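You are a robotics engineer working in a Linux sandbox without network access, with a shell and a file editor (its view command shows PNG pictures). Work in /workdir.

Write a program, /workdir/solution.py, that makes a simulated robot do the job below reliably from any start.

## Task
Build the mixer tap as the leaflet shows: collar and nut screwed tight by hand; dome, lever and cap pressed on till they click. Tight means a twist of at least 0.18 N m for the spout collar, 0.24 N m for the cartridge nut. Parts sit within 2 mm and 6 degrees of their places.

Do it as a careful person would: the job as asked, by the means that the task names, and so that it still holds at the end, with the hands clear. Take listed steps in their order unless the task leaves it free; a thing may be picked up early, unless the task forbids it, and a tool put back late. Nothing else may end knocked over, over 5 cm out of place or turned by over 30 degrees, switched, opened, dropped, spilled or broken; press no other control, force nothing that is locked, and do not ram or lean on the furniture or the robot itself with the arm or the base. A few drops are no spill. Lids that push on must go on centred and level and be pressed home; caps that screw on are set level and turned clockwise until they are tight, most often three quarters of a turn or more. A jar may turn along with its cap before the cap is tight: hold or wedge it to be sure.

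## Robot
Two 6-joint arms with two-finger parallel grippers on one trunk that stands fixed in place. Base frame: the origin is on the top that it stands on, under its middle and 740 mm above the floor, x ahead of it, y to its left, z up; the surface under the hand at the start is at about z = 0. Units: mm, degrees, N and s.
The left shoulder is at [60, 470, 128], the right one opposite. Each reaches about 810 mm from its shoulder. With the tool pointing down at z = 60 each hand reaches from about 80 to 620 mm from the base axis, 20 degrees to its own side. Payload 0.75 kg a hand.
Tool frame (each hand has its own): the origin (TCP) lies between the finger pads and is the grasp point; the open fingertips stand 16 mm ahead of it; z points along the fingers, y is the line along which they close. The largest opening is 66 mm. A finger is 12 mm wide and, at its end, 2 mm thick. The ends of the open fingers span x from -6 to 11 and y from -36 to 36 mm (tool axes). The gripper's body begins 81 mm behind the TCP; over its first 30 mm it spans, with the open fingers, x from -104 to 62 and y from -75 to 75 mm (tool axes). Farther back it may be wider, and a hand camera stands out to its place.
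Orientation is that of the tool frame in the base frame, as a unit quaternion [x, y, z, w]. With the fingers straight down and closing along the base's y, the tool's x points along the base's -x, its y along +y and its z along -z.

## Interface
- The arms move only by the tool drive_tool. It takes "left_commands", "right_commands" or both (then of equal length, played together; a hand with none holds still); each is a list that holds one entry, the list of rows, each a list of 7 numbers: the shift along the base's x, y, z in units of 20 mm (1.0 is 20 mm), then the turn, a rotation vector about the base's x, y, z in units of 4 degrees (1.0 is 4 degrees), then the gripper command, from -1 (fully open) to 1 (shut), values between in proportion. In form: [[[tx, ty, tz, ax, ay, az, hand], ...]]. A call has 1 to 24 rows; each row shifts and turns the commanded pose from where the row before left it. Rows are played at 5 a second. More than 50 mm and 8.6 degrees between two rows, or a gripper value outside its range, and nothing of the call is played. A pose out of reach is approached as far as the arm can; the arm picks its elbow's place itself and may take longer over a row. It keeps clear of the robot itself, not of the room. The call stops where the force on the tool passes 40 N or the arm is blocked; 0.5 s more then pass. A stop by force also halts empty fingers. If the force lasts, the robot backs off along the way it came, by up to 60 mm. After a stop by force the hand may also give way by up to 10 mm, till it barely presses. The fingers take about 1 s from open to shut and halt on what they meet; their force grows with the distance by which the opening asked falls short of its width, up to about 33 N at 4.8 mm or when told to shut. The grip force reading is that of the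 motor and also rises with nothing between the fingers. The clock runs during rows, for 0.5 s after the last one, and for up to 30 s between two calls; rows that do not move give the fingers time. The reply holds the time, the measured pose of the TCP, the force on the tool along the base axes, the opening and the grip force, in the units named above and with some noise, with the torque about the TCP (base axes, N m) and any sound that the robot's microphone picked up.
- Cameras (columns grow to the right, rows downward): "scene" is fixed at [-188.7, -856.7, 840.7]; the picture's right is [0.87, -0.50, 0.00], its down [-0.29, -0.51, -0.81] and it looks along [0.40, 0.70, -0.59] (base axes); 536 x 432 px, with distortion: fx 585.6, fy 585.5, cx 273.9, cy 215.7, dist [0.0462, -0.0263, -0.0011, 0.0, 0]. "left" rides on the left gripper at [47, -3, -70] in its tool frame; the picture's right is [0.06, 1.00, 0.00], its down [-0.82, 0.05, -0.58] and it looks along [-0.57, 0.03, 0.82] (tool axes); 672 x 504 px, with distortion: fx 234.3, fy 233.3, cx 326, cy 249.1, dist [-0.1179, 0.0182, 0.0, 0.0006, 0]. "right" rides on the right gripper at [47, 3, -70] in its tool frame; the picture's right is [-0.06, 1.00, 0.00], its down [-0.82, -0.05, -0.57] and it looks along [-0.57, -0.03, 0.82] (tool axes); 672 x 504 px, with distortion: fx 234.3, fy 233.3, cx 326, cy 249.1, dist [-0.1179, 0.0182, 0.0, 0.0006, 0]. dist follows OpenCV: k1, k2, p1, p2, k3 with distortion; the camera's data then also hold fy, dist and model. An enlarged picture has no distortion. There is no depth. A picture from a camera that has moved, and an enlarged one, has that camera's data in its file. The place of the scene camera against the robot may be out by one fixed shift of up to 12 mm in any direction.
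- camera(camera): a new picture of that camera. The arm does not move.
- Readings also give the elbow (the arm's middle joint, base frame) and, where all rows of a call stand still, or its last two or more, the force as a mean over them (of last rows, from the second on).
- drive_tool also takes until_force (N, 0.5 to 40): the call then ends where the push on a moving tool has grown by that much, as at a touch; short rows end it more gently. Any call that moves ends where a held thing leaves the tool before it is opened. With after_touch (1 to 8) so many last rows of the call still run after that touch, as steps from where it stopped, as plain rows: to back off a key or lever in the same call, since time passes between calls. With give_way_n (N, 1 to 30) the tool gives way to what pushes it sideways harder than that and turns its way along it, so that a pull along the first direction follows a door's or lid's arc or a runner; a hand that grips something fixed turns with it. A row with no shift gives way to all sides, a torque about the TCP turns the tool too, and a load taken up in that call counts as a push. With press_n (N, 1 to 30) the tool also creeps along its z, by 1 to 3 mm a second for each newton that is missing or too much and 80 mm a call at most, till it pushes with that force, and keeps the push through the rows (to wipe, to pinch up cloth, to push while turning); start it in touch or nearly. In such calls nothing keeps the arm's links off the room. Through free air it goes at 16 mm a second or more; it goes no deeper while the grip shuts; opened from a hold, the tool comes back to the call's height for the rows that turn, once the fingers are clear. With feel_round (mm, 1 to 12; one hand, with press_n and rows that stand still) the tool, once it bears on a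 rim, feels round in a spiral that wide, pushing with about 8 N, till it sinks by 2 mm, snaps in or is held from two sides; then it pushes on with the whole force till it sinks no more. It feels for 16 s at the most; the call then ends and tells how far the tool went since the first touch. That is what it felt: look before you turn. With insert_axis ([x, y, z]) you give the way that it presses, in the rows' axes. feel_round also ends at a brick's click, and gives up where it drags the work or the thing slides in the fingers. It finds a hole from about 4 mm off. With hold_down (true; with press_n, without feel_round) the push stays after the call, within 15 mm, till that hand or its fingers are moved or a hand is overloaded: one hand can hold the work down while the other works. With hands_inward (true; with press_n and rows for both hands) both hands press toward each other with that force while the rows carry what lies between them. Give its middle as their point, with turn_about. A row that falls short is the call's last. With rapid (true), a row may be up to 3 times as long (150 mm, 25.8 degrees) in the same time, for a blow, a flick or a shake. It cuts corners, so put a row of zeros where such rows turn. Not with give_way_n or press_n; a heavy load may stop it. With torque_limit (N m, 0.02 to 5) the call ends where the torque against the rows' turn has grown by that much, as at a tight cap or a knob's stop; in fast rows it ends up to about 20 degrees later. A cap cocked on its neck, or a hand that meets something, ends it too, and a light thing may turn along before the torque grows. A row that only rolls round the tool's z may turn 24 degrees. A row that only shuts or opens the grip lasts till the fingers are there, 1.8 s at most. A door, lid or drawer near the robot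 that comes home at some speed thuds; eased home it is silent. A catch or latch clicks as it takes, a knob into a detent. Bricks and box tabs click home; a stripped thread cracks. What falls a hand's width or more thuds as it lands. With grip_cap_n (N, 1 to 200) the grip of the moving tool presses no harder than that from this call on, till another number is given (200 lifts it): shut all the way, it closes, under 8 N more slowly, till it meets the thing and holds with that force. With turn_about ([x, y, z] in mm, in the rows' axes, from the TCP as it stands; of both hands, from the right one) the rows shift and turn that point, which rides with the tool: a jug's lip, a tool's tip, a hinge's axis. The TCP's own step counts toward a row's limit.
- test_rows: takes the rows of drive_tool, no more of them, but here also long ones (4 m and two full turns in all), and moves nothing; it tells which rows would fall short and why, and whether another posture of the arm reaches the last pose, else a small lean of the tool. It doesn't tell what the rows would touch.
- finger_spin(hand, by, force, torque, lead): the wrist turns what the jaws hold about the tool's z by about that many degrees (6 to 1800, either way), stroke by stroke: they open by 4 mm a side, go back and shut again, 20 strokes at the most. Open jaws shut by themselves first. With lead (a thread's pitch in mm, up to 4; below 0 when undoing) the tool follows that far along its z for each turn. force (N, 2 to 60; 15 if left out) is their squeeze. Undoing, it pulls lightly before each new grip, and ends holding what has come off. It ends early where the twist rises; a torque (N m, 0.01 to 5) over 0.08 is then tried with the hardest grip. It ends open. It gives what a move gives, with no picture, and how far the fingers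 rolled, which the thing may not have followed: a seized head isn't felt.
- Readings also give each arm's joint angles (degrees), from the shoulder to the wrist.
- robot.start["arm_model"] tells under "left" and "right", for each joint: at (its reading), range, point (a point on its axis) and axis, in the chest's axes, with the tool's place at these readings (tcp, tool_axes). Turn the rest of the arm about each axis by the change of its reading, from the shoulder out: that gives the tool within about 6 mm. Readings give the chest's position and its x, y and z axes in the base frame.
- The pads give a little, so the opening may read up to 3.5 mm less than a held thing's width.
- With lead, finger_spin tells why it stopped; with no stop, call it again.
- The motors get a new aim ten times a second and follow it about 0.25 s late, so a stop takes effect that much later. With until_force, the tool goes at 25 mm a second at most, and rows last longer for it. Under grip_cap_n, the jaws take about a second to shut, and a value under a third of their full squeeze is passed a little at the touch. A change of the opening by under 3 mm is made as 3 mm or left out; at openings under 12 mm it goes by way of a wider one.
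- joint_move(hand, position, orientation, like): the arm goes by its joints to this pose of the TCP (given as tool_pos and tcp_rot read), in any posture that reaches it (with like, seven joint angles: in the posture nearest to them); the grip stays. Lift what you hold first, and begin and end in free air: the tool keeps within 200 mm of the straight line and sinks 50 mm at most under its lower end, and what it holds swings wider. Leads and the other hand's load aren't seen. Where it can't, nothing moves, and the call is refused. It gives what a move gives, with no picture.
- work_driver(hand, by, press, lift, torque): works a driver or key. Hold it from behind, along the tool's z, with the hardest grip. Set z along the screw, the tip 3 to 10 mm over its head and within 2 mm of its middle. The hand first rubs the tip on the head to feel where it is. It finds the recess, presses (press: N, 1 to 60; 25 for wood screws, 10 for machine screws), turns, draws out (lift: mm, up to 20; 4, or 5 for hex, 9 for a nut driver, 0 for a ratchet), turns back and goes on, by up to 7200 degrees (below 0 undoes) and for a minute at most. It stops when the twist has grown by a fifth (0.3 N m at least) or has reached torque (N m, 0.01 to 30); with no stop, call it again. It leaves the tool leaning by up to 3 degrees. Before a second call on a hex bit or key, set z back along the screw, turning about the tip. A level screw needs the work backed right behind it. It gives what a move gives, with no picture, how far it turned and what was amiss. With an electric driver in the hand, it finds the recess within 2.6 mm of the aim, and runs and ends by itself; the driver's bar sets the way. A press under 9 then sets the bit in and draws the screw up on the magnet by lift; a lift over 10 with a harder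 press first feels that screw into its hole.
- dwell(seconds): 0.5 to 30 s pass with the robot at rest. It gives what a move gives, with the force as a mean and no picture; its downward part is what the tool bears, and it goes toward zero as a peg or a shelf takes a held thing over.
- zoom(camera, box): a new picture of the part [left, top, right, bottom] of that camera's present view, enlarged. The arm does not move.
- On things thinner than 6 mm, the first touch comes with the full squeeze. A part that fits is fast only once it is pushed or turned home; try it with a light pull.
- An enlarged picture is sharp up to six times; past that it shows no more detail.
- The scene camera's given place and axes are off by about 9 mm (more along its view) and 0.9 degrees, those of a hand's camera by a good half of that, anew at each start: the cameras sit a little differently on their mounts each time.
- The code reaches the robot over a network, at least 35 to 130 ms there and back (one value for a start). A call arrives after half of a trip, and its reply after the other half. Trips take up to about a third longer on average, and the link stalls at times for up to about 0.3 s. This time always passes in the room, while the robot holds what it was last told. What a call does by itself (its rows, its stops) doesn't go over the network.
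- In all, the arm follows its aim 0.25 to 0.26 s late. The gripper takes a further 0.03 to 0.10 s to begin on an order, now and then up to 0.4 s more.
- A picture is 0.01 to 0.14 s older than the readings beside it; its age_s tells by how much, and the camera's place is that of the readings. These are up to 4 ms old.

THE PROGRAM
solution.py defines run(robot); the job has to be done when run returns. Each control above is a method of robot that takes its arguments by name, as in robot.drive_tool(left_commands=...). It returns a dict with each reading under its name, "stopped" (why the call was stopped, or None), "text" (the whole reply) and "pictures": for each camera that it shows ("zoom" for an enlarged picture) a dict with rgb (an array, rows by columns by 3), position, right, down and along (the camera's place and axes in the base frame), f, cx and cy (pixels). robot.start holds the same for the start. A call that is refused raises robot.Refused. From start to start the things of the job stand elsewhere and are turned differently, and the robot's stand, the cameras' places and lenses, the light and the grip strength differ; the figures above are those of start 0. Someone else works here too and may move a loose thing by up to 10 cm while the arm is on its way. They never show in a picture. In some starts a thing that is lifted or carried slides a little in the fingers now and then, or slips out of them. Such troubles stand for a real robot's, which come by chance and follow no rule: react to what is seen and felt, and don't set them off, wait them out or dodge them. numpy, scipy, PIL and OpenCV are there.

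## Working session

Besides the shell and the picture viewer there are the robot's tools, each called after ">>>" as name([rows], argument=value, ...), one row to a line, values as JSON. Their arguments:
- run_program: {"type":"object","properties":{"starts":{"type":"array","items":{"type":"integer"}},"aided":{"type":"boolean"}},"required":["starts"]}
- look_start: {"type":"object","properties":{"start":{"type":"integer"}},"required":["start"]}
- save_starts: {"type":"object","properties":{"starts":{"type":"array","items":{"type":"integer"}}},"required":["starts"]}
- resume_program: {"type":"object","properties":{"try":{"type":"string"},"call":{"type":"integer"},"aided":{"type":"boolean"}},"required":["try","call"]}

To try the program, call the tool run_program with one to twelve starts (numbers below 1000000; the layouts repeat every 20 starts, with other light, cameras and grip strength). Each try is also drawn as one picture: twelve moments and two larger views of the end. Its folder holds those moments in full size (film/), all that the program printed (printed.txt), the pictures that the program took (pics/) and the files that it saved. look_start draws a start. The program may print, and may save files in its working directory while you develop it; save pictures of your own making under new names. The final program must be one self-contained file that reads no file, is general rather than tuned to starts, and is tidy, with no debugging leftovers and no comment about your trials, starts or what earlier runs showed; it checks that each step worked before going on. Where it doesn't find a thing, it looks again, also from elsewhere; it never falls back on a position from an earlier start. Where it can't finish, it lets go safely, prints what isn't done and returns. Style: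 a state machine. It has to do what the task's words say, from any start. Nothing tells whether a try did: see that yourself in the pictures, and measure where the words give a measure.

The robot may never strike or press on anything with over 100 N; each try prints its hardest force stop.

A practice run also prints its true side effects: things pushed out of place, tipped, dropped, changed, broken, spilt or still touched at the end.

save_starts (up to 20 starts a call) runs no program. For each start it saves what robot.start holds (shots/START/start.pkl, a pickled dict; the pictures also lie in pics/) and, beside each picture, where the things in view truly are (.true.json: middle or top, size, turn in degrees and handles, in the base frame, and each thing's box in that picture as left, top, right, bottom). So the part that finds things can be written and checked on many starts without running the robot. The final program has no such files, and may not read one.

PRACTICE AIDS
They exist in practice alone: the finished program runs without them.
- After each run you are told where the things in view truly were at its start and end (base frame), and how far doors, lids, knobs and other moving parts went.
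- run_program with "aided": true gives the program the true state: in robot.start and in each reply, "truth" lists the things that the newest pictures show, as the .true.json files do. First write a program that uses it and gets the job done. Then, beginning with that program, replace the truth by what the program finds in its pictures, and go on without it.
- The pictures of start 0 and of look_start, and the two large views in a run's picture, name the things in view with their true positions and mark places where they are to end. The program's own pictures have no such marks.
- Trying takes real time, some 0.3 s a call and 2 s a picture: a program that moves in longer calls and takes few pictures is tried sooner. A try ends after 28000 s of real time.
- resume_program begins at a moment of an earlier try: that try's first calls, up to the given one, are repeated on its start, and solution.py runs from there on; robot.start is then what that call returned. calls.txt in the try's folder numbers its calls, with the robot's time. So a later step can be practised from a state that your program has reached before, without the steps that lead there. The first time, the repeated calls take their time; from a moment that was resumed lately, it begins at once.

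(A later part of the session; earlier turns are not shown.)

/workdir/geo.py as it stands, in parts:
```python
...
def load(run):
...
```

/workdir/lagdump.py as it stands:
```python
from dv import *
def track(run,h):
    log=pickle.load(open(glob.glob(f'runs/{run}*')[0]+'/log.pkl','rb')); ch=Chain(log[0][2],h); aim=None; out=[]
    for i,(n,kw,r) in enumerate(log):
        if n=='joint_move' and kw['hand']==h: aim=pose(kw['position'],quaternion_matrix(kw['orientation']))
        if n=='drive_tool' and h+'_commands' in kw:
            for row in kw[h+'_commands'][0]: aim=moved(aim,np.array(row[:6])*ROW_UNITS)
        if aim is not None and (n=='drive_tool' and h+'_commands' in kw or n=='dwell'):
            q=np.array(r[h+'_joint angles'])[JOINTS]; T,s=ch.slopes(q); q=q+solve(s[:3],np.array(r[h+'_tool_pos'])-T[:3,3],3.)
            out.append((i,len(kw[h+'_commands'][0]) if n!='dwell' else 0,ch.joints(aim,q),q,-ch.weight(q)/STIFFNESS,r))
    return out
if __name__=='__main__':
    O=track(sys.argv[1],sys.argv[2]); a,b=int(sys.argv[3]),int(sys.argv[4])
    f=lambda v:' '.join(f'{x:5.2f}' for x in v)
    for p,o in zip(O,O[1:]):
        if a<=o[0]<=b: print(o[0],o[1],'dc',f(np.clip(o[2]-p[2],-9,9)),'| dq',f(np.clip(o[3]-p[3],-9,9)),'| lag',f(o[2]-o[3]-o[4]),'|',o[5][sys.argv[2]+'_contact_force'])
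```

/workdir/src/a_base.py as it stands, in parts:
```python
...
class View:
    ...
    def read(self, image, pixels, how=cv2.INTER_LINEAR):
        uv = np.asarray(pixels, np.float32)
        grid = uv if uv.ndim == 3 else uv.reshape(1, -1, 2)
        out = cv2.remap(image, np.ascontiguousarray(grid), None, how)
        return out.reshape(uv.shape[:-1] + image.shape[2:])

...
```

```bash
cd /workdir; grep -v "runners\| miss\| sink" runs/030_start2/log.txt | awk '/STATE screw collar/{f=1} f' | cut -c1-170 | head -120
```

```text
STATE screw collar left call 254 t 610.2 real 2021
   tap moved [ 0.32 -0.42] -0.29 tilt [-0.02  0.03] dz 0.09
   tap moved [ 0.27 -0.2 ] -0.01 tilt [0.11 0.03] dz 0.09
   regrip 58 [-0.19  1.32 -1.43] bias [ 0.06  0.78 -1.  ] home [ 0.82 -0.81]
   closed [  0.31  -1.18 164.  ] [-2.6 -3.4  0.1] 50.2
   turned -116.0 [ -0.79  -1.01 163.58] F [-1.6 -6.3 -2.9] M [0.15 0.14 0.08]
   tap moved [0.17 0.19] 0.06 tilt [0.13 0.04] dz 0.09
   regrip 58 [0.61 0.2  0.16] bias [ 0.6   1.06 -0.88] home [ 0.99 -0.61]
   closed [ -0.29  -0.18 161.8 ] [-0.6 -1.   3.5] 50.5
   turned -115.7 [  0.47  -1.32 161.45] F [-2.6 -5.5 -2.8] M [0.1  0.1  0.12]
   tap moved [0.57 0.48] -0.03 tilt [0.08 0.04] dz 0.17
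   regrip 58 [-1.17 -0.05 -0.05] bias [ 0.18  1.36 -0.92] home [ 1.56 -0.13]
   closed [  0.43   1.82 162.69] [-3.6 -3.7 -0.1] 50.9
   turned -115.4 [  2.06  -1.49 162.1 ] F [-0.4 -3.  -3.4] M [ 0.03 -0.12  0.1 ]
   tap moved [-0.15  0.63] 0.15 tilt [0.13 0.03] dz 0.03
   regrip 58 [ 0.69 -0.81 -0.33] bias [ 0.56  1.24 -1.15] home [1.41 0.51]
   closed [ -0.88   1.41 161.61] [-3.7 -2.8 -0.3] 50.9
   turned -115.6 [  2.47  -1.08 161.15] F [-1.4 -4.   0.3] M [0.02 0.08 0.11]
   tap moved [0.04 0.34] 0.01 tilt [ 0.08 -0.01] dz 0.17
   regrip 58 [-0.41  0.17 -0.52] bias [ 0.3   1.59 -1.51] home [1.45 0.85]
   closed [ -0.14  -0.31 161.35] [-1.5 -1.   4.2] 50.9
   turned -115.8 [  0.7   -0.73 161.04] F [-0.8 -3.8 -2.3] M [0.05 0.1  0.12]
   tap moved [-0.01 -0.03] -0.01 tilt [0.13 0.05] dz 0.14
   regrip 58 [-0.58 -0.57  0.  ] bias [-0.11  1.17 -1.51] home [1.44 0.81]
   closed [ -0.07   1.16 160.67] [-4.7 -5.7 -0.6] 50.5
   turned -115.5 [  1.81  -1.71 160.31] F [-0.6 -4.2 -2.5] M [ 0.08 -0.16  0.09]
   tap moved [0.24 0.73] 0.12 tilt [ 0.09 -0.  ] dz 0.18
   regrip 58 [-0.68 -0.72  0.43] bias [-0.42  1.18 -1.21] home [1.68 1.55]
   closed [  0.08   1.32 159.88] [-1.6 -0.4  2.1] 50.2
   turned -115.0 [  1.99  -1.06 159.45] F [ 0.9 -0.8 -3.8] M [-0.2  -0.1   0.09]
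   tap moved [-0.15  0.17] -0.03 tilt [0.14 0.05] dz -0.05
   regrip 58 [1.02 0.09 0.84] bias [ 0.19  1.36 -0.62] home [1.53 1.72]
   closed [ -0.23  -0.1  159.52] [-5.2 -5.4 -0.3] 50.2
   turned -115.5 [  0.8   -1.34 159.04] F [-1.8 -5.9  0.3] M [ 0.02 -0.17  0.12]
   tap moved [0.2  0.38] 0.03 tilt [0.11 0.03] dz 0.21
   regrip 58 [-0.04 -0.25  0.36] bias [ 0.3   1.45 -0.36] home [1.72 2.1 ]
   closed [ -0.02   0.67 158.65] [-2.4 -3.7  0. ] 50.5
   turned -114.8 [  1.83  -0.37 158.29] F [ 1.4 -1.3 -0.5] M [-0.22 -0.02  0.13]
   tap moved [-0.12 -0.11] 0.01 tilt [0.1  0.04] dz -0.05
   regrip 58 [ 0.01  0.31 -0.61] bias [ 0.22  1.6  -0.79] home [1.6 2. ]
   closed [  0.24  -0.59 158.96] [-3.  -3.8  2.1] 50.9
   turned -111.6 [ -5.     1.74 158.47] F [-1.6 -3.9 -2.2] M [0.05 0.07 0.69]
   regrip 58 [ 0.86 -1.35 -0.05] bias [ 0.82  0.65 -0.83] home [1.6 2. ]
   regrip 58 [ 0.89 -1.46  0.01] bias [ 0.82  0.65 -0.83] home [1.6 2. ]
   regrip 58 [ 0.76 -1.51  0.1 ] bias [ 0.82  0.65 -0.83] home [1.6 2. ]
   closed [ -3.42  -0.01 156.27] [-2.8 -1.5  2.5] 50.2
   turned -112.6 [ -3.36   5.92 156.69] F [-2.8 -6.5 -1.7] M [0.37 0.02 0.68]
   regrip 58 [-0.92 -0.87  0.74] bias [ 0.18  0.04 -0.31] home [1.6 2. ]
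   closed [  3.     0.93 157.89] [-0.7  0.9  1.1] 50.5
   # 326 drive_tool stopped in row 4 (right hand): the torque grew by the amount asked; the commanded pose is now the measured one
   turned -1.0 [  2.65   1.31 157.73] F [-1.1  0.2 -4.2] M [ 0.01 -0.18 -0.16]
   tighten 1 -0.0 F [ 5.5  7.8 -5. ] M [-0.28  0.37  0.31] J6 2.06
   tighten 2 -0.5 F [ 6.6  5.1 -0.2] M [-0.22  0.41  0.57] J6 3.57
   tighten 3 -2.3 F [7.4 7.1 0.8] M [-0.23  0.25  0.6 ] J6 3.82
STATE inspect collar right call 331 t 804.7 real 2914
   inspected collar 0.56 202 [ 0.31  4.77  0.36  0.4   0.03 -0.  ]
   part [  0.31   4.77 148.86] tilt 0.4 yaw -0.0 truth d [-0.3 -4.7  0.1] tilt 0 yaw 171.0 open 65.7
STATE choose collar right call 334 t 807.1 real 2922
STATE examine cartridge right call 334 t 807.1 real 2922
   examined 0.62 147 [-5.58  3.43  3.81  7.49  6.21 -0.07]
    key 40 0.533 next 0.172
   part [147.39  91.03  11.11] tilt 9.7 yaw 40.0 truth d [-312.8 -146.3    0. ] tilt 10 yaw -147.0 open 65.7
STATE grasp cartridge left call 337 t 818.5 real 2944
   plan left yaw -36 lean 26 pad [-0. -0. 60.]
   refit cartridge 0.65 146 [-0.01 -0.17 -0.55  0.07 -0.02 -0.01]
    key 2 0.379 next 0.137
   at part [ 1.11  0.31  1.53 -0.46  0.35 -0.02] [ 1.5 -1.1  0.7]
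   refit cartridge 0.63 114 [ 0.51 -0.15  0.48  0.91 -0.8  -0.22]
    key 0 0.391 next 0.103
   part [146.73  92.47  30.53] tilt 10.8 yaw 42.1 truth d [-309.6 -146.6   -0.3] tilt 12 yaw -146.0 open 22.4
STATE bring cartridge left call 348 t 840.0 real 2998
   setting 1.9 5
   refit cartridge 0.64 116 [-0.59  0.7  -0.1   0.32  0.33  0.  ]
    key 0 0.658 next 0.284
   part [ -0.85   0.94 179.15] tilt 0.9 yaw 5.0 truth d [2.3 4.6 0.4] tilt 1 yaw 176.0 open 22.4
STATE insert cartridge left call 352 t 847.9 real 3024
   hover [ -0.52  -0.07 162.1 ] [ 3.5 -4.7  1.7]
   refit cartridge 0.62 116 [-0.01 -0.06 -0.28  0.14  0.1   0.  ]
    key 0 0.651 next 0.28
   part [ -0.25  -0.85 158.84] tilt 1.2 yaw 5.1 truth d [3.6 6.1 0.7] tilt 1 yaw 177.0 open 22.4
SETBACK cartridge insert it has caught at the rim
STATE recover cartridge left call 362 t 859.8 real 3069
   refit cartridge 0.65 116 [ 0.07 -0.31  0.13 -0.06  0.05 -0.  ]
    key 0 0.679 next 0.279
   part [  1.74   1.65 181.67] tilt 1.5 yaw 5.6 truth d [-0.4  1.3 -0.2] tilt 1 yaw 177.0 open 22.4
STATE bring cartridge left call 364 t 863.0 real 3082
   setting 1.9 5
   refit cartridge 0.64 116 [ 0.3   0.3   0.11  0.06 -0.04  0.  ]
    key 0 0.641 next 0.281
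   part [  2.83   2.66 182.6 ] tilt 0.5 yaw 5.2 truth d [-4.3  0.9 -0.1] tilt 1 yaw 177.0 open 22.4
STATE insert cartridge left call 367 t 865.2 real 3091
   hover [ -1.04   0.74 162.02] [ 3.7 -5.1  0.7]
   refit cartridge 0.62 114 [-0.05  0.07 -0.17 -0.05  0.   -0.  ]
    key 0 0.662 next 0.276
   part [ -0.64  -0.4  159.08] tilt 1.1 yaw 4.7 truth d [3.9 4.8 0.4] tilt 1 yaw 176.0 open 22.4
SETBACK cartridge insert it has caught at the rim
STATE recover cartridge left call 376 t 875.8 real 3131
   refit cartridge 0.63 115 [-0.06 -0.2   0.23 -0.06 -0.01 -0.  ]
    key 0 0.679 next 0.266
   part [ -0.87   0.38 180.77] tilt 1.5 yaw 4.9 truth d [ 5.4  4.1 -0.3] tilt 1 yaw 177.0 open 22.4
STATE bring cartridge left call 378 t 878.9 real 3146
   setting 1.9 5
   refit cartridge 0.63 115 [-0.04 -0.08 -0.22 -0.05  0.08  0.  ]
    key 0 0.652 next 0.274
   part [  1.69   2.49 182.23] tilt 0.7 yaw 4.9 truth d [-2.1  1.   0.3] tilt 1 yaw 177.0 open 22.4
STATE insert cartridge left call 381 t 881.1 real 3155
   hover [ -0.12  -0.29 161.76] [ 3.4 -4.6  1. ]
   refit cartridge 0.62 115 [-0.3   0.27 -0.1   0.2   0.03  0.  ]
    key 0 0.64 next 0.277
   part [ -0.65  -1.01 159.03] tilt 0.8 yaw 4.8 truth d [3.8 6.7 0.5] tilt 1 yaw 176.0 open 22.4
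SETBACK cartridge insert it has caught at the rim
STATE recover cartridge left call 389 t 890.6 real 3188
   refit cartridge 0.64 117 [-0.07 -0.41 -0.18 -0.07  0.01 -0.  ]
    key 0 0.668 next 0.272
   part [ -1.24   0.42 181.5 ] tilt 1.0 yaw 5.0 truth d [5.4 4.4 0. ] tilt 1 yaw 177.0 open 22.4
STATE bring cartridge left call 391 t 893.7 real 3201
   setting 1.9 5
   refit cartridge 0.64 119 [ 0.04  0.13  0.2  -0.07  0.08 -0.  ]
    key 0 0.656 next 0.278
   part [  2.89   3.97 180.22] tilt 0.5 yaw 5.1 truth d [-4.6 -2.5  0.3] tilt 1 yaw 177.0 open 22.4
```

```bash
cd /workdir && for s in 0 2 3 5 6 7 11; do echo "== $s"; grep -E "STATE (screw|inspect (collar|nut)|key)|turned|tighten|SETBACK" runs/030_start$s/log.txt | awk '/STATE screw/{f=1; tot=0; printf "\n%s %s: ", $2,$3; next} /STATE (inspect|key)/{f=0} f&&/turned/{gsub(/[\[\]]/," "); tot+=$2; printf "%d/%s ", tot, $NF} f&&/tighten/{gsub(/[\[\]]/," "); printf "t%s:%s ", $3, $(NF-2)} f&&/SETBACK/{printf "SB "}'; echo; done
```

```text
== 0

screw collar: -115/0.03 -231/0.07 -347/0.04 -464/0.06 -497/-0.07 t-1.3:0.07 t-3.6:0.06 t-5.6:0.1 t-7.7:0.08 t-9.6:0.08 t-11.6:0.04 t-13.6:0.04 -613/0.1 -729/0.05 -845/0.08 -961/0.09 -1077/0.09 -1193/0.16 -1309/0.04 -1423/0.3 -1537/0.32 -1650/0.32 -1702/-0.03 t-2.1:0.02 t-3.9:0.01 t-6.1:0.02 t-7.9:0.02 t-9.9:-0.02 t-12.1:0.01 t-13.8:0. SB 
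screw collar: SB 
screw collar: SB 
== 2

screw collar: -116/0.08 -231/0.12 -347/0.1 -462/0.11 -578/0.12 -694/0.09 -809/0.09 -924/0.12 -1039/0.13 -1150/0.69 -1263/0.68 -1264/-0.16 t-0.0:0.31 t-0.5:0.57 t-2.3:0.6 
== 3

screw collar: -115/0.11 -231/0.07 -347/0.11 -463/0.11 -579/0.1 -695/0.14 -810/0.07 -926/0.08 -1042/0.11 -1072/-0.35 t-0.2:0.33 t-1.6:0.35 
== 5

screw collar: -116/0.05 -231/0.06 -347/0.04 -463/0.08 -580/0.07 -696/0.08 -812/0.08 -928/0.08 -1044/0.12 -1059/-0.18 t-0.7:0.19 t-2.3:0.18 t-4.2:0.22 t-6.2:0.23 t-7.6:0.27 t-9.9:0.32 t-12.1:0.31 t-13.7:0.34 t-15.8:0.2 t-17.9:0.32 t-19.9:0.33 t-21.2:0.34 
== 6

screw collar: -115/0.11 -231/0.11 -347/0.08 -463/0.08 -579/0.08 -695/0.12 -810/0.09 -926/0.08 -1041/0.11 -1075/-0.38 t-0.1:0.24 t-1.5:0.35 t-3.8:0.34 
screw nut: SB 
screw nut: -114/0. -229/0.04 -343/0.04 -459/0.06 -574/0.11 -689/0.09 -804/0.1 -919/0.09 -1034/0.12 -1149/0.04 -1263/0.1 -1375/0.44 SB 
screw nut: SB 
screw nut: SB 
screw nut: SB 
== 7

screw collar: -115/0.07 -119/-0.06 t-0.7:0.1 t-2.2:0.09 t-5.1:0.1 t-6.6:0.08 t-9.1:0.07 t-11.1:0.09 t-13.0:0.07 -235/0.09 -350/0.04 -466/0.05 -499/-0.06 t-1.3:0.06 t-3.1:0.07 t-5.2:0.05 t-7.8:0.07 t-9.9:0.04 t-11.9:0.08 t-14.0:0.07 -615/0.1 -731/0.12 -847/0.05 -963/0.08 -1077/0.36 -1143/-0.03 t-2.0:0. t-3.9:0. t-6.1:0.01 t-8.0:-0.01 t-10.1:-0.01 t-12.2:0.03 t-13.9:0.01 SB 
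screw collar: SB 
screw collar: SB 
screw collar: SB 
screw collar: SB 
== 11

screw collar: -116/0.07 -231/0.11 -347/0.09 -463/0.07 -578/0.08 -694/0.1 -809/0.08 -924/0.1 -1040/0.11 -1063/-0.25 t-0.8:0.31 t-2.5:0.34 t-5.0:0.31 t-6.3:0.36 t-8.6:0.34 
```

```bash
cd /workdir && cat > t32.py <<'EOF'
import pickle,sys,re
import numpy as np
for s in sys.argv[2:]:
    d=f'runs/{sys.argv[1]}_start{s}'; log=pickle.load(open(d+'/log.pkl','rb')); txt=open(d+'/log.txt').read()
    st=re.findall(r'STATE (\w+) (.*?) (left|right) call (\d+)',txt)
    print('==',s)
    for a,b in zip(st,st[1:]):
        if a[0]=='screw' and int(b[3])-int(a[3])>12:
            out=[]
            for i in range(int(a[3]),min(len(log),int(b[3])+6)):
                t={x['name']:x for x in log[i][2].get('truth') or []}
                nm='spout collar' if a[1]=='collar' else 'cartridge nut'
                if nm in t and log[i][0] in('camera','zoom') and 'tap body' in t: out.append((i,t[nm]['yaw'],t['tap body']['yaw'],t.get('tap spout',{}).get('yaw'),t[nm]['centre'][2],t['tap body']['centre'][:2]))
            print(a[1],' '.join(f'{i}:{y:.0f},{b:.0f},{sp},z{z:.0f},{c[0]:.0f}/{c[1]:.0f}' for i,y,b,sp,z,c in out[:2]+out[-7:]))
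EOF
python t32.py 030 0 3 5 6 7 11; grep -E "tighten" runs/030_start5/log.txt runs/030_start11/log.txt -h
```

```text
== 0
collar 532:105,-90,-88.0,z160,370/-15 540:-12,-90,-88.0,z164,371/-14 620:-17,-96,-104.0,z157,363/-19 629:-132,-97,-105.0,z156,361/-19 638:116,-107,-117.0,z156,352/-15 645:4,153,142.0,z156,342/-11 654:-107,41,31.0,z156,355/-9 669:-110,37,26.0,z156,367/10 678:-109,37,27.0,z156,375/27
== 3
collar 205:-86,-90,-90.0,z160,370/-65 212:158,-90,-90.0,z160,370/-65 243:-63,-90,-90.0,z157,369/-67 249:-178,-91,-91.0,z157,369/-67 255:66,-91,-91.0,z156,369/-68 261:-49,-91,-93.0,z156,368/-69 269:-81,-91,-94.0,z156,368/-69 270:-81,-91,-94.0,z156,368/-69 272:-81,-91,-94.0,z156,368/-69
== 5
collar 220:-125,-90,-90.0,z160,369/-66 226:119,-90,-90.0,z160,369/-66 259:-102,-91,-91.0,z157,367/-70 265:141,-91,-91.0,z157,367/-71 271:25,-91,-92.0,z156,366/-71 277:-90,-92,-94.0,z156,366/-72 295:-120,-92,-95.0,z156,366/-72 296:-120,-92,-95.0,z156,366/-72 298:-120,-92,-95.0,z156,366/-72
== 6
collar 255:-116,-90,-90.0,z160,369/-14 258:-116,-90,-90.0,z160,369/-14 294:-91,-90,-90.0,z157,370/-14 300:153,-90,-90.0,z157,370/-14 306:37,-90,-91.0,z156,370/-14 312:-78,-90,-92.0,z156,370/-14 321:-116,-90,-93.0,z156,370/-14 322:-116,-90,-93.0,z156,370/-14 324:-116,-90,-93.0,z156,370/-14
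nut 405:-20,-90,-93.0,z168,370/-14 408:-20,-90,-93.0,z168,370/-14 454:-104,-92,-96.0,z166,369/-16 463:143,-93,-96.0,z165,369/-17 469:30,-93,-96.0,z165,369/-18 475:-83,-93,-97.0,z164,369/-19 481:165,-94,-97.0,z164,369/-19 487:63,-134,-137.0,z164,365/-18 496:63,-134,-137.0,z164,365/-18
== 7
collar 199:124,-90,-90.0,z160,370/-15 202:124,-90,-90.0,z160,370/-15 268:-154,-93,-93.0,z158,365/-18 273:90,-94,-94.0,z157,365/-18 279:-25,-95,-95.0,z157,365/-18 284:-142,-96,-97.0,z156,364/-18 289:104,-118,-121.0,z156,357/-12 301:73,-140,-143.0,z156,379/13 309:76,-137,-140.0,z156,395/31
== 11
collar 193:132,-90,-90.0,z160,369/-14 196:132,-90,-90.0,z160,369/-14 232:158,-90,-90.0,z157,368/-16 238:43,-90,-90.0,z157,368/-16 244:-73,-90,-91.0,z156,368/-17 250:171,-90,-93.0,z156,368/-17 261:139,-90,-94.0,z156,367/-18 262:139,-90,-94.0,z156,367/-18 264:139,-90,-94.0,z156,367/-18
   tighten 1 -0.7 F [ 4.   4.2 -1.8] M [-0.09  0.41  0.19] J6 1.38
   tighten 2 -2.3 F [3.5 1.3 0.6] M [-0.01  0.4   0.18] J6 1.42
   tighten 3 -4.2 F [3.5 3.1 1.3] M [-0.1   0.38  0.22] J6 1.89
   tighten 4 -6.2 F [3.8 4.3 1.9] M [-0.08  0.47  0.23] J6 1.8
   tighten 5 -7.6 F [3.7 4.1 2.2] M [-0.06  0.22  0.27] J6 2.44
   tighten 6 -9.9 F [5.2 4.7 2.2] M [-0.01  0.33  0.32] J6 2.21
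   tighten 7 -12.1 F [3.9 2.8 2. ] M [-0.07  0.31  0.31] J6 1.81
   tighten 8 -13.7 F [3.  3.5 2.4] M [-0.02  0.34  0.34] J6 2.15
   tighten 9 -15.8 F [4.6 4.7 3.2] M [-0.06  0.29  0.2 ] J6 2.11
   tighten 10 -17.9 F [4.5 3.3 0.2] M [-0.05  0.46  0.32] J6 1.91
   tighten 11 -19.9 F [3.8 3.7 1.7] M [-0.02  0.47  0.33] J6 2.03
   tighten 12 -21.2 F [ 4.6  4.7 -0.4] M [-0.04  0.12  0.34] J6 2.88
   tighten 1 -0.8 F [ 4.6  3.4 -1.1] M [0.08 0.53 0.31] J6 1.43
   tighten 2 -2.5 F [4.3 3.2 0. ] M [0.12 0.51 0.34] J6 1.63
   tighten 3 -5.0 F [ 4.   3.3 -0.1] M [0.24 0.54 0.31] J6 1.25
   tighten 4 -6.3 F [3.9 3.5 2.6] M [0.14 0.5  0.36] J6 1.91
   tighten 5 -8.6 F [3.9 4.  0.9] M [0.21 0.64 0.34] J6 1.7
```

```bash
cd /workdir && grep -v "runners\| miss" runs/030_start6/log.txt | awk '/STATE examine cartridge/{f=1} f' | cut -c1-170 | head -75
```

```text
STATE examine cartridge right call 322 t 825.7 real 3148
   examined 0.63 145 [ 2.94  1.71 -0.65  1.89 -1.91  0.  ]
    key 270 0.143 next 0.013
   part [ -28.5  -160.02   12.65] tilt 2.7 yaw -90.0 truth d [-0.   0.6 -0.1] tilt 0 yaw -90.0 open 66.0
STATE grasp cartridge right call 324 t 831.1 real 3160
   plan right yaw 60 lean 28 pad [ 0.  0. 60.]
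   refit cartridge 0.59 144 [ 0.38  0.75 -0.34  0.77 -0.24  0.01]
    key 0 0.153 next 0.02
   at part [ 0.41 -0.76 -0.5  -0.82  1.45 -0.94] [-0.1  0.   1.3]
   refit cartridge 0.63 120 [-2.1  -1.54  0.05 -2.37  1.45 -0.06]
    key 0 0.137 next 0.021
   part [ -29.08 -159.29   42.12] tilt 2.1 yaw -88.7 truth d [-0.4 -0.  -0.6] tilt 2 yaw -89.0 open 22.7
STATE bring cartridge right call 335 t 860.0 real 3236
   setting 0.0 -90
   refit cartridge 0.66 120 [ 0.22 -0.4  -0.32 -0.36  0.15 -0.01]
    key 2 0.145 next 0.006
   part [  2.91   1.16 187.96] tilt 1.5 yaw -86.5 truth d [0.2 0.3 0.6] tilt 1 yaw -89.0 open 22.7
STATE insert cartridge right call 339 t 867.5 real 3263
   hover [ -0.41  -0.01 161.98] [3.1 4.6 1.1]
        sink [ -0.3   -0.01 157.88] 0.4 [3.2 2.9 0.4]
        sink [ -0.53  -0.37 152.19] 0 [3.6 5.  1.7]
   refit cartridge 0.65 100 [-0.88 -1.74 -0.06 -2.06  1.04 -0.02]
    key 358 0.139 next 0.006
   part [ -1.42  -2.11 152.12] tilt 0.9 yaw -90.6 truth d [-0.3  0.6  0.4] tilt 2 yaw -90.0 open 22.7
        sink [  1.57   1.83 126.24] 0.9 [-2.  -2.6  2.2]
        sink [  1.83   1.93 123.48] 2.6 [-0.7 -1.1  2.8]
        sink [  1.75   2.04 119.27] 2.9 [-2.6 -1.2  2. ]
        sink [  1.96   2.35 114.83] 3.0 [-1.6 -1.2  1.7]
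        sink [  2.02   2.52 114.08] 5.1 [-2.6 -3.7  8.5]
   down [  2.02   2.52 114.08] 1.7 [-2.6 -3.7  8.5]
STATE fasten cartridge right call 359 t 897.5 real 3409
STATE inspect cartridge right call 359 t 897.5 real 3409
   inspected cartridge 0.61 46 [-0.28 -0.48  0.5   0.1   0.14  0.  ]
   part [ -0.28  -0.48 114.  ] tilt 0.2 yaw -90.0 truth d [ 0.2  0.7 -0.5] tilt 0 yaw -88.0 open 65.5
STATE choose cartridge right call 363 t 901.9 real 3423
STATE examine nut right call 363 t 901.9 real 3423
   examined 0.61 217 [ 0.09 -1.55  0.26  0.45 -1.25 -0.01]
   part [153.17 -94.34  12.26] tilt 1.3 yaw -0.0 truth d [ 0.1  0.4 -0.3] tilt 0 yaw 50.0 open 65.5
STATE grasp nut right call 365 t 908.5 real 3437
   plan right yaw 35 lean 26 pad [ 0.  0. 19.]
   refit nut 0.61 219 [ 0.06  0.2  -0.3  -0.14  0.21 -0.01]
   at part [ 0.26  0.27  0.76 -0.3   1.75 -1.27] [-0.3  1.   0.6]
   refit nut 0.62 151 [ 0.95  0.13 -0.42  0.13  0.29 -0.  ]
   part [153.97 -93.13  36.16] tilt 1.5 yaw 1.3 truth d [-0.7  0.1  0.8] tilt 1 yaw 51.0 open 39.8
STATE bring nut right call 376 t 932.2 real 3504
   setting 0.0 20
   refit nut 0.58 150 [-0.14  0.09  0.3   0.13 -0.01  0.  ]
   part [  0.66   2.38 223.22] tilt 1.3 yaw 21.0 truth d [-0.4 -0.3  0.8] tilt 1 yaw 70.0 open 39.8
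STATE insert nut right call 380 t 942.7 real 3543
   hover [  0.44  -0.65 180.08] [2.9 4.1 1.1]
        sink [  0.28  -1.02 175.  ] 0 [2.  4.5 1.3]
        sink [  0.35  -0.74 172.92] 1.9 [3.  3.6 0.3]
        sink [ -0.12  -0.64 169.91] 1.4 [1.8 4.1 0.2]
   refit nut 0.59 134 [-0.23 -0.41 -0.07 -0.14  0.12 -0.  ]
   part [ -0.34  -1.05 169.84] tilt 0.9 yaw 21.1 truth d [-0.5 -0.   0.2] tilt 1 yaw 70.0 open 39.8
        sink [ -0.35  -1.15 165.31] 0 [3.  5.6 0.5]
        sink [ -0.52  -1.2  162.47] 1.7 [3.5 3.2 0.4]
        sink [ -0.06  -0.49 159.91] 3.6 [3.2 3.9 1.7]
        sink [  0.03  -0.7  157.  ] 5.1 [3.5 4.  1.8]
        sink [  0.23  -0.51 157.02] 7.6 [1.7 3.6 5.6]
   down [  0.23  -0.51 157.02] 1.4 [1.7 3.6 5.6]
STATE fasten nut right call 393 t 961.7 real 3638
STATE screw nut right call 393 t 961.7 real 3638
   tap moved [0.18 0.26] 0.2 tilt [0.13 0.09] dz 0.11
   regrip 58 [ -1.64  -0.64 -13.02] bias [-1.03 -0.26 -9.11] home [ 0.22 -0.99]
   regrip 58 [-1.93 -0.11  8.38] bias [-1.03 -0.26 -9.11] home [ 0.22 -0.99]
   regrip 58 [0.05 1.38 4.73] bias [-1.03 -0.26 -9.11] home [ 0.22 -0.99]
   closed [ -0.39   1.37 185.6 ] [3.2 3.4 4. ] 10.3
SETBACK nut screw the nut is not between the fingers
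STATE recover nut right call 401 t 973.5 real 3665
STATE fasten nut right call 403 t 978.0 real 3680
STATE screw nut right call 403 t 978.0 real 3680
   tap moved [0.1  0.48] -0.03 tilt [-0.09  0.  ] dz 0.23
   tap moved [ 0.21 -0.62] 0.03 tilt [0.12 0.1 ] dz 0.2
   regrip 58 [ -1.56   0.11 -12.99] bias [-0.94 -0.36 -9.1 ] home [ 0.53 -1.13]
```

```bash
cd /workdir && grep -v "runners\| miss\|key [0-9]" runs/030_start3/log.txt | awk '/STATE examine cartridge/{f=1} f' | cut -c1-170 | head -105
```

```text
STATE examine cartridge right call 270 t 623.1 real 2419
   examined 0.7 147 [-3.85 -2.67 -0.73 -6.24  7.81  1.74]
   part [141.8   59.5   10.42] tilt 10.2 yaw 55.5 truth d [-1.   0.6  0.8] tilt 10 yaw 55.0 open 65.9
STATE grasp cartridge right call 272 t 629.3 real 2433
   plan left yaw -37 lean 35 pad [-0. -0. 60.]
   refit cartridge 0.65 146 [-0.21 -0.79  0.42 -0.62 -0.15  0.08]
   at part [ 0.2  -0.29  0.56  0.5   0.36  0.15] [ 1.2 -1.4  1.7]
   refit cartridge 0.63 122 [ 0.26  0.09  0.45  0.65 -0.46 -0.12]
   part [139.19  59.12  25.36] tilt 10.5 yaw 55.4 truth d [-0.3  1.4 -0.1] tilt 11 yaw 56.0 open 22.6
STATE bring cartridge left call 291 t 670.6 real 2536
   setting 2.3 34
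   refit cartridge 0.65 122 [-0.21  0.02 -0.08  0.15  0.37  0.  ]
   part [ -2.46  -1.07 174.23] tilt 0.6 yaw 34.0 truth d [0.  0.3 0.3] tilt 1 yaw 34.0 open 22.4
STATE insert cartridge left call 295 t 678.1 real 2567
   hover [ -1.1    0.78 161.38] [ 2.6 -5.3  1. ]
        sink [ -0.42   0.68 159.45] 2.6 [ 3.4 -5.   0.3]
        sink [ -0.22   0.3  157.45] 5.1 [ 4.  -6.4  1.6]
        sink [  0.01  -0.3  156.81] 8.9 [ 3.  -6.1  2.9]
        sink [ -0.23   0.12 155.69] 11.6 [ 2.8 -5.6  1.1]
        sink [ -0.49   0.83 152.86] 11.4 [ 2.6 -4.6  1.3]
   refit cartridge 0.64 99 [ 0.92 -1.19  0.1  -1.39 -0.77  0.  ]
   part [  0.43  -0.36 152.96] tilt 2.8 yaw 34.1 truth d [-0.6  0.4 -0.4] tilt 2 yaw 35.0 open 22.4
        sink [  0.74  -0.59 126.14] 3.9 [-1.8  4.8  1.9]
        sink [  0.82  -0.87 122.35] 4.7 [-0.8  2.   2.6]
   down [  0.82  -0.87 122.35] 0.7 [-0.8  2.   2.6]
SETBACK cartridge insert it does not go down
STATE recover cartridge left call 308 t 697.0 real 2673
   refit cartridge 0.65 121 [-0.7  -0.13 -0.03 -0.12  0.39  0.01]
   part [ -0.82  -2.54 172.37] tilt 0.6 yaw 34.4 truth d [-0.2  0.   0.1] tilt 0 yaw 35.0 open 22.4
STATE bring cartridge left call 310 t 702.3 real 2698
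   setting 2.2 34
   refit cartridge 0.65 123 [ 0.21  0.04 -0.01  0.03  0.04  0.  ]
   part [ -0.06  -0.39 177.06] tilt 0.1 yaw 34.1 truth d [-1.   0.3 -0.6] tilt 1 yaw 35.0 open 22.4
STATE insert cartridge left call 313 t 704.5 real 2711
   hover [ -0.67   0.98 161.94] [ 3.4 -6.   0.3]
        sink [ -1.     1.43 158.39] 0.9 [ 3.6 -5.6  1.1]
        sink [ -0.54   0.89 157.77] 4.8 [ 3.2 -5.8  2.6]
        sink [ -0.04  -0.01 157.15] 8.7 [ 3.6 -6.   3.5]
   refit cartridge 0.64 119 [-0.28 -0.04 -0.14  0.03  0.12 -0.  ]
   part [ -0.32  -0.05 157.  ] tilt 0.9 yaw 33.8 truth d [-0.4  0.4  0.5] tilt 1 yaw 35.0 open 22.4
SETBACK cartridge insert it has caught at the rim
STATE recover cartridge left call 322 t 715.0 real 2757
   refit cartridge 0.66 122 [-0.06 -0.2   0.16 -0.23 -0.07  0.  ]
   part [ -0.14  -0.13 176.54] tilt 1.1 yaw 33.9 truth d [-0.5  0.3 -0. ] tilt 0 yaw 35.0 open 22.4
STATE bring cartridge left call 324 t 718.2 real 2777
   setting 2.2 34
   refit cartridge 0.66 123 [ 0.15 -0.02  0.16 -0.1  -0.07  0.  ]
   part [ -1.61  -0.62 179.45] tilt 0.2 yaw 34.1 truth d [-0.5  0.4  0.1] tilt 1 yaw 35.0 open 22.4
STATE insert cartridge left call 327 t 720.5 real 2788
   hover [ -0.46  -0.16 161.25] [ 0.6 -2.7  0.9]
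        sink [  0.1   -0.11 156.68] 0 [ 1.3 -3.3  2.3]
        sink [ -0.05  -0.25 154.07] 1.1 [ 1.  -1.5  0.8]
        sink [ -0.1   -0.15 151.77] 1.3 [ 1.4 -1.9 -0.1]
   refit cartridge 0.65 99 [ 0.3  -0.34 -0.34 -0.14 -0.2   0.  ]
   part [  0.2   -0.49 151.43] tilt 0.4 yaw 33.9 truth d [-0.1  0.2  0.1] tilt 1 yaw 35.0 open 22.4
        sink [  0.55  -0.55 122.89] 0 [-0.9 -0.7  0.3]
        sink [  0.62  -0.53 118.48] 0.1 [ 0.4 -0.1  1.2]
        sink [  0.62  -0.87 117.62] 1.7 [-1.   1.   4.7]
        sink [  0.73  -1.23 117.59] 4.2 [-3.3  4.3  9. ]
   down [  0.73  -1.23 117.59] 0.8 [-3.3  4.3  9. ]
STATE fasten cartridge left call 341 t 740.3 real 2891
STATE key cartridge left call 341 t 740.3 real 2891
   tap moved [-0.04  0.36] 0.01 tilt [-0.   -0.02] dz -0.04
   tap moved [-0.18 -0.64] -0.04 tilt [0.17 0.  ] dz 0.04
   regrip 58 [ -0.71  -0.58 -10.8 ] bias [-0.62 -0.85 -7.56] home [2.16 3.22]
   regrip 58 [-1.   -0.81 -3.07] bias [-0.62 -0.85 -7.56] home [2.16 3.22]
   regrip 58 [-0.82 -0.33  1.72] bias [-0.62 -0.85 -7.56] home [2.16 3.22]
   closed [  0.53   0.5  175.84] [-0.2  0.1  2.6] 22.6
   turned -114.5 [  0.72   0.75 185.27] F [-2.5 -3.9 -2.2] M [0.06 0.02 0.05]
   tap moved [0.22 0.68] 0.04 tilt [-0.1   0.04] dz 0.17
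   regrip 5 [-1.94 -1.38 -1.54] bias [-1.83 -1.34 -8.64] home [2.38 3.9 ]
   regrip 5 [-2.02 -0.74 -0.45] bias [-1.83 -1.34 -8.64] home [2.38 3.9 ]
   regrip 5 [-1.25  0.61  4.3 ] bias [-1.83 -1.34 -8.64] home [2.38 3.9 ]
   closed [ -1.22  -0.24 173.21] [-0.1  0.4  0.2] 22.4
   turned -8.5 [ -1.46   0.3  176.79] F [-3.4 -5.  -3.6] M [0.05 0.05 0.07]
   turned 0.6 [ -1.87   0.07 176.61] F [-0.8 -1.2  0.2] M [0.25 0.12 0.07]
   turned 5.7 [ -1.32   0.27 176.74] F [ 1.6  2.6 -0.3] M [ 0.11  0.26 -0.19]
   # 363 drive_tool stopped in row 3 (right hand): the torque grew by the amount asked; the commanded pose is now the measured one
   turned -9.7 [ -1.66   0.27 177.17] F [-0.1 -1.5 -0.6] M [ 0.02 -0.06  0.  ]
   turned 18.1 [ -1.12  -0.55 174.67] F [-1.1 -0.3 -2.8] M [ 0.16 -0.09  0.  ]
   turned -23.6 [ -1.72  -0.11 175.39] F [-1.5 -2.5 -1.6] M [ 0.18 -0.03  0.04]
   turned 30.2 [ -0.82  -1.22 174.43] F [-1.4 -1.8 -1.1] M [ 0.1  -0.05 -0.04]
   turned -35.6 [ -1.59  -0.32 175.58] F [-0.1 -1.5 -2.4] M [ 0.18 -0.13  0.  ]
SETBACK cartridge key the cartridge's pins do not find their holes
STATE recover cartridge right call 367 t 791.2 real 3107
STATE fasten cartridge right call 369 t 795.3 real 3118
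STATE key cartridge right call 369 t 795.3 real 3118
   tap moved [-0.27 -0.43] 0.02 tilt [ 0.03 -0.03] dz -0.14
   tap moved [0.16 0.17] -0.01 tilt [0.03 0.01] dz -0.09
   regrip -7 [-1.15 -0.65 -9.24] bias [-0.69 -0.34 -6.47] home [2.27 3.64]
   regrip -7 [-1.07 -1.31 -3.25] bias [-0.69 -0.34 -6.47] home [2.27 3.64]
   regrip -7 [ 0.24 -0.08  2.34] bias [-0.69 -0.34 -6.47] home [2.27 3.64]
   closed [ -0.9   -0.66 174.93] [-1.5 -1.3  0.5] 22.4
   turned 13.3 [ -0.23  -0.38 176.07] F [ 0.3 -0.6  0.4] M [-0.13  0.06  0.01]
   turned 0.2 [ -0.52  -1.53 175.43] F [0.1 0.6 0.5] M [ 0.   -0.03  0.  ]
   turned 6.1 [ -0.41  -1.26 177.61] F [-1.7  0.3 -3.7] M [ 0.21 -0.18 -0.06]
   turned -11.5 [ -0.68  -1.24 176.2 ] F [ 3.8  5.  -0.5] M [-0.03  0.04  0.  ]
   turned 18.4 [ -0.07  -1.41 177.8 ] F [-1.8 -0.6 -1.6] M [ 0.06 -0.2  -0.02]
   turned -23.7 [ -0.21  -0.97 176.59] F [ 3.5  5.8 -1.3] M [-0.02  0.    0.04]
   turned 30.7 [  1.03  -1.7  177.26] F [-3.2 -3.1 -1.8] M [ 0.   -0.29 -0.03]
   turned -35.6 [ -0.22  -1.12 176.67] F [-0.8 -0.1 -3. ] M [ 0.21 -0.2  -0.02]
SETBACK cartridge key the cartridge's pins do not find their holes
STATE recover cartridge right call 386 t 819.3 real 3239
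STATE fasten cartridge right call 388 t 823.4 real 3248
STATE key cartridge right call 388 t 823.4 real 3248
```

```bash
cd /workdir && export OMP_NUM_THREADS=1 OPENBLAS_NUM_THREADS=1; python lagdump.py 030_start6 right 392 401; echo; python lagdump.py 030_start6 right 404 420; echo; python lagdump.py 030_start6 right 255 275
```

```text
392 3 dc  0.00 -0.08  0.61 -0.00 -0.49  0.22 | dq  0.02 -0.24  0.50 -0.09 -0.68 -0.00 | lag  8.38 15.87 -25.61 -22.98 31.40 88.71 | [1.7, 3.6, 5.6]
393 2 dc  0.00 -0.00  0.00  0.00 -0.00  0.00 | dq  0.00 -0.04  0.08  0.00 -0.14  0.00 | lag  8.38 15.91 -25.69 -22.98 31.54 88.71 | [0.8, 1.7, 0.7]
394 2 dc  0.00 -0.00  0.00  0.00 -0.00  0.00 | dq -0.00  0.00  0.01 -0.00  0.01 -0.00 | lag  8.39 15.91 -25.70 -22.98 31.53 88.71 | [1.7, 1.3, 0.0]
395 5 dc -0.91  8.58 -9.00  1.16  9.00 -7.42 | dq -0.58  3.79 -9.00  1.61  9.00 -2.20 | lag  8.06 20.74 -34.44 -23.44 33.09 83.49 | [-2.6, -4.3, -1.5]
396 14 dc -5.40 -9.00  9.00  9.00 -9.00 -9.00 | dq -7.49  9.00 -9.00  9.00  9.00 -9.00 | lag 10.16 -9.04 16.14 -28.77 -18.37 90.69 | [0.4, -0.1, 0.6]
398 3 dc  0.13 -0.39  3.11 -0.18 -2.68  0.52 | dq -0.02 -0.09  4.17 -0.01 -3.23 -1.10 | lag 10.31 -9.35 15.08 -28.95 -17.81 92.31 | [4.7, 5.2, 2.0]
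399 3 dc  0.19 -0.23 -1.23  0.00  1.48 -0.01 | dq -0.00 -0.02 -0.69  0.10  1.22  0.50 | lag 10.50 -9.56 14.54 -29.05 -17.56 91.80 | [-0.1, -0.7, -2.2]
400 3 dc  0.08  0.32 -1.41  0.02  1.09 -0.07 | dq  0.07  0.03 -2.29 -0.01  1.39  0.70 | lag 10.51 -9.27 15.43 -29.02 -17.86 91.03 | [-2.2, -2.9, -1.0]
401 2 dc  0.00  0.00 -0.00  0.00  0.00 -0.00 | dq  0.06 -0.02 -0.31  0.22  0.10  0.20 | lag 10.46 -9.25 15.73 -29.24 -17.96 90.83 | [3.2, 3.4, 4.0]


256 8 dc  0.14 -1.23  5.84 -0.24 -5.65  0.54 | dq  0.27 -0.04  5.73  0.02 -5.80  0.30 | lag  0.19 -1.00  0.88 -0.17 -0.69  0.11 | [2.4, 5.2, 1.5]
257 14 dc -7.57  9.00 -9.00  9.00  9.00 -9.00 | dq -7.24  9.00 -9.00  9.00  9.00 -9.00 | lag -0.14  0.59  0.03  0.32 -0.15 -0.10 | [-1.7, -0.9, -0.1]
259 2 dc  0.00  0.00 -0.00 -0.00  0.00  0.00 | dq -0.04  0.15 -0.29  0.08  0.29  0.00 | lag -0.10  0.45  0.32  0.24 -0.44 -0.10 | [0.5, -0.5, 4.3]
260 24 dc  9.00 -0.80  0.93 -9.00 -1.11  9.00 | dq  9.00 -0.97  1.70 -9.00 -1.71  9.00 | lag  0.08  0.60 -0.46 -0.00  0.16  0.05 | [-2.1, -5.4, -1.4]
261 2 dc  0.21  1.04 -1.80 -0.52  1.84  2.92 | dq  0.16  1.09 -1.91 -0.38  1.90  2.70 | lag  0.13  0.56 -0.36 -0.14  0.10  0.27 | [-2.5, -4.8, 0.1]
262 24 dc -9.00 -2.22  4.60  9.00 -4.89 -9.00 | dq -9.00 -2.11  4.03  9.00 -4.46 -9.00 | lag -0.10  0.44  0.22  0.28 -0.32 -0.37 | [-4.2, -4.7, -1.6]
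263 4 dc -0.50  2.16 -3.71  1.24  3.95 -6.61 | dq -0.37  1.79 -3.32  0.98  3.69 -6.40 | lag -0.23  0.82 -0.18  0.53 -0.06 -0.57 | [-4.3, -4.1, -2.7]
265 2 dc  0.00  0.00 -0.00 -0.00  0.00  0.00 | dq -0.15  0.20 -0.30  0.42  0.30 -0.10 | lag -0.08  0.62  0.12  0.11 -0.37 -0.47 | [-1.4, -1.4, 2.1]
266 24 dc  9.00 -0.76  0.76 -9.00 -1.01  9.00 | dq  9.00 -0.91  1.61 -9.00 -1.69  9.00 | lag  0.14  0.75 -0.73 -0.04  0.31  0.32 | [-1.6, -5.2, 0.5]
267 2 dc  0.20  1.04 -1.81 -0.52  1.85  2.91 | dq  0.17  0.99 -1.69 -0.41  1.71  2.70 | lag  0.17  0.82 -0.85 -0.15  0.44  0.53 | [-1.5, -4.8, -0.5]
268 24 dc -9.00 -2.24  4.70  9.00 -4.92 -9.00 | dq -9.00 -2.06  4.24  9.00 -4.68 -9.00 | lag -0.05  0.62 -0.38  0.08  0.21 -0.39 | [-4.6, -3.9, -2.3]
269 4 dc -0.50  2.16 -3.73  1.24  3.96 -6.61 | dq -0.43  2.05 -3.70  0.99  3.93 -6.70 | lag -0.12  0.75 -0.42  0.32  0.23 -0.30 | [-4.9, -4.7, -2.0]
271 2 dc  0.00  0.00 -0.00 -0.00  0.00  0.00 | dq  0.05  0.10 -0.29  0.02  0.41 -0.00 | lag -0.16  0.65 -0.13  0.31 -0.17 -0.30 | [-5.7, -5.5, 0.7]
272 24 dc  9.00 -0.99  1.33 -9.00 -1.27  9.00 | dq  9.00 -0.94  1.64 -9.00 -1.70  9.00 | lag  0.07  0.59 -0.43  0.01  0.26 -0.11 | [-1.9, -4.5, -0.5]
273 2 dc  0.20  1.01 -1.75 -0.51  1.82  2.93 | dq  0.04  0.95 -1.71 -0.03  1.71  2.10 | lag  0.24  0.66 -0.47 -0.48  0.36  0.72 | [-2.2, -3.6, 0.2]
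274 24 dc -9.00 -2.31  4.28  9.00 -4.53 -9.00 | dq -9.00 -2.30  4.27  9.00 -4.33 -9.00 | lag -0.04  0.63 -0.45  0.08  0.17 -0.38 | [-2.2, -3.7, -0.7]
275 4 dc -0.50  2.15 -3.70  1.24  3.94 -6.60 | dq -0.37  2.13 -3.85  0.87  3.93 -6.70 | lag -0.17  0.67 -0.31  0.44  0.17 -0.28 | [-4.6, -3.8, -1.9]Traceback (most recent call last):
  File "/workdir/lagdump.py", line 16, in <module>
    if a<=o[0]<=b: print(o[0],o[1],'dc',f(np.clip(o[2]-p[2],-9,9)),'| dq',f(np.clip(o[3]-p[3],-9,9)),'| lag',f(o[2]-o[3]-o[4]),'|',o[5][sys.argv[2]+'_contact_force'])
                                                  ~~~~^~~~~
TypeError: unsupported operand type(s) for -: 'NoneType' and 'float'
```

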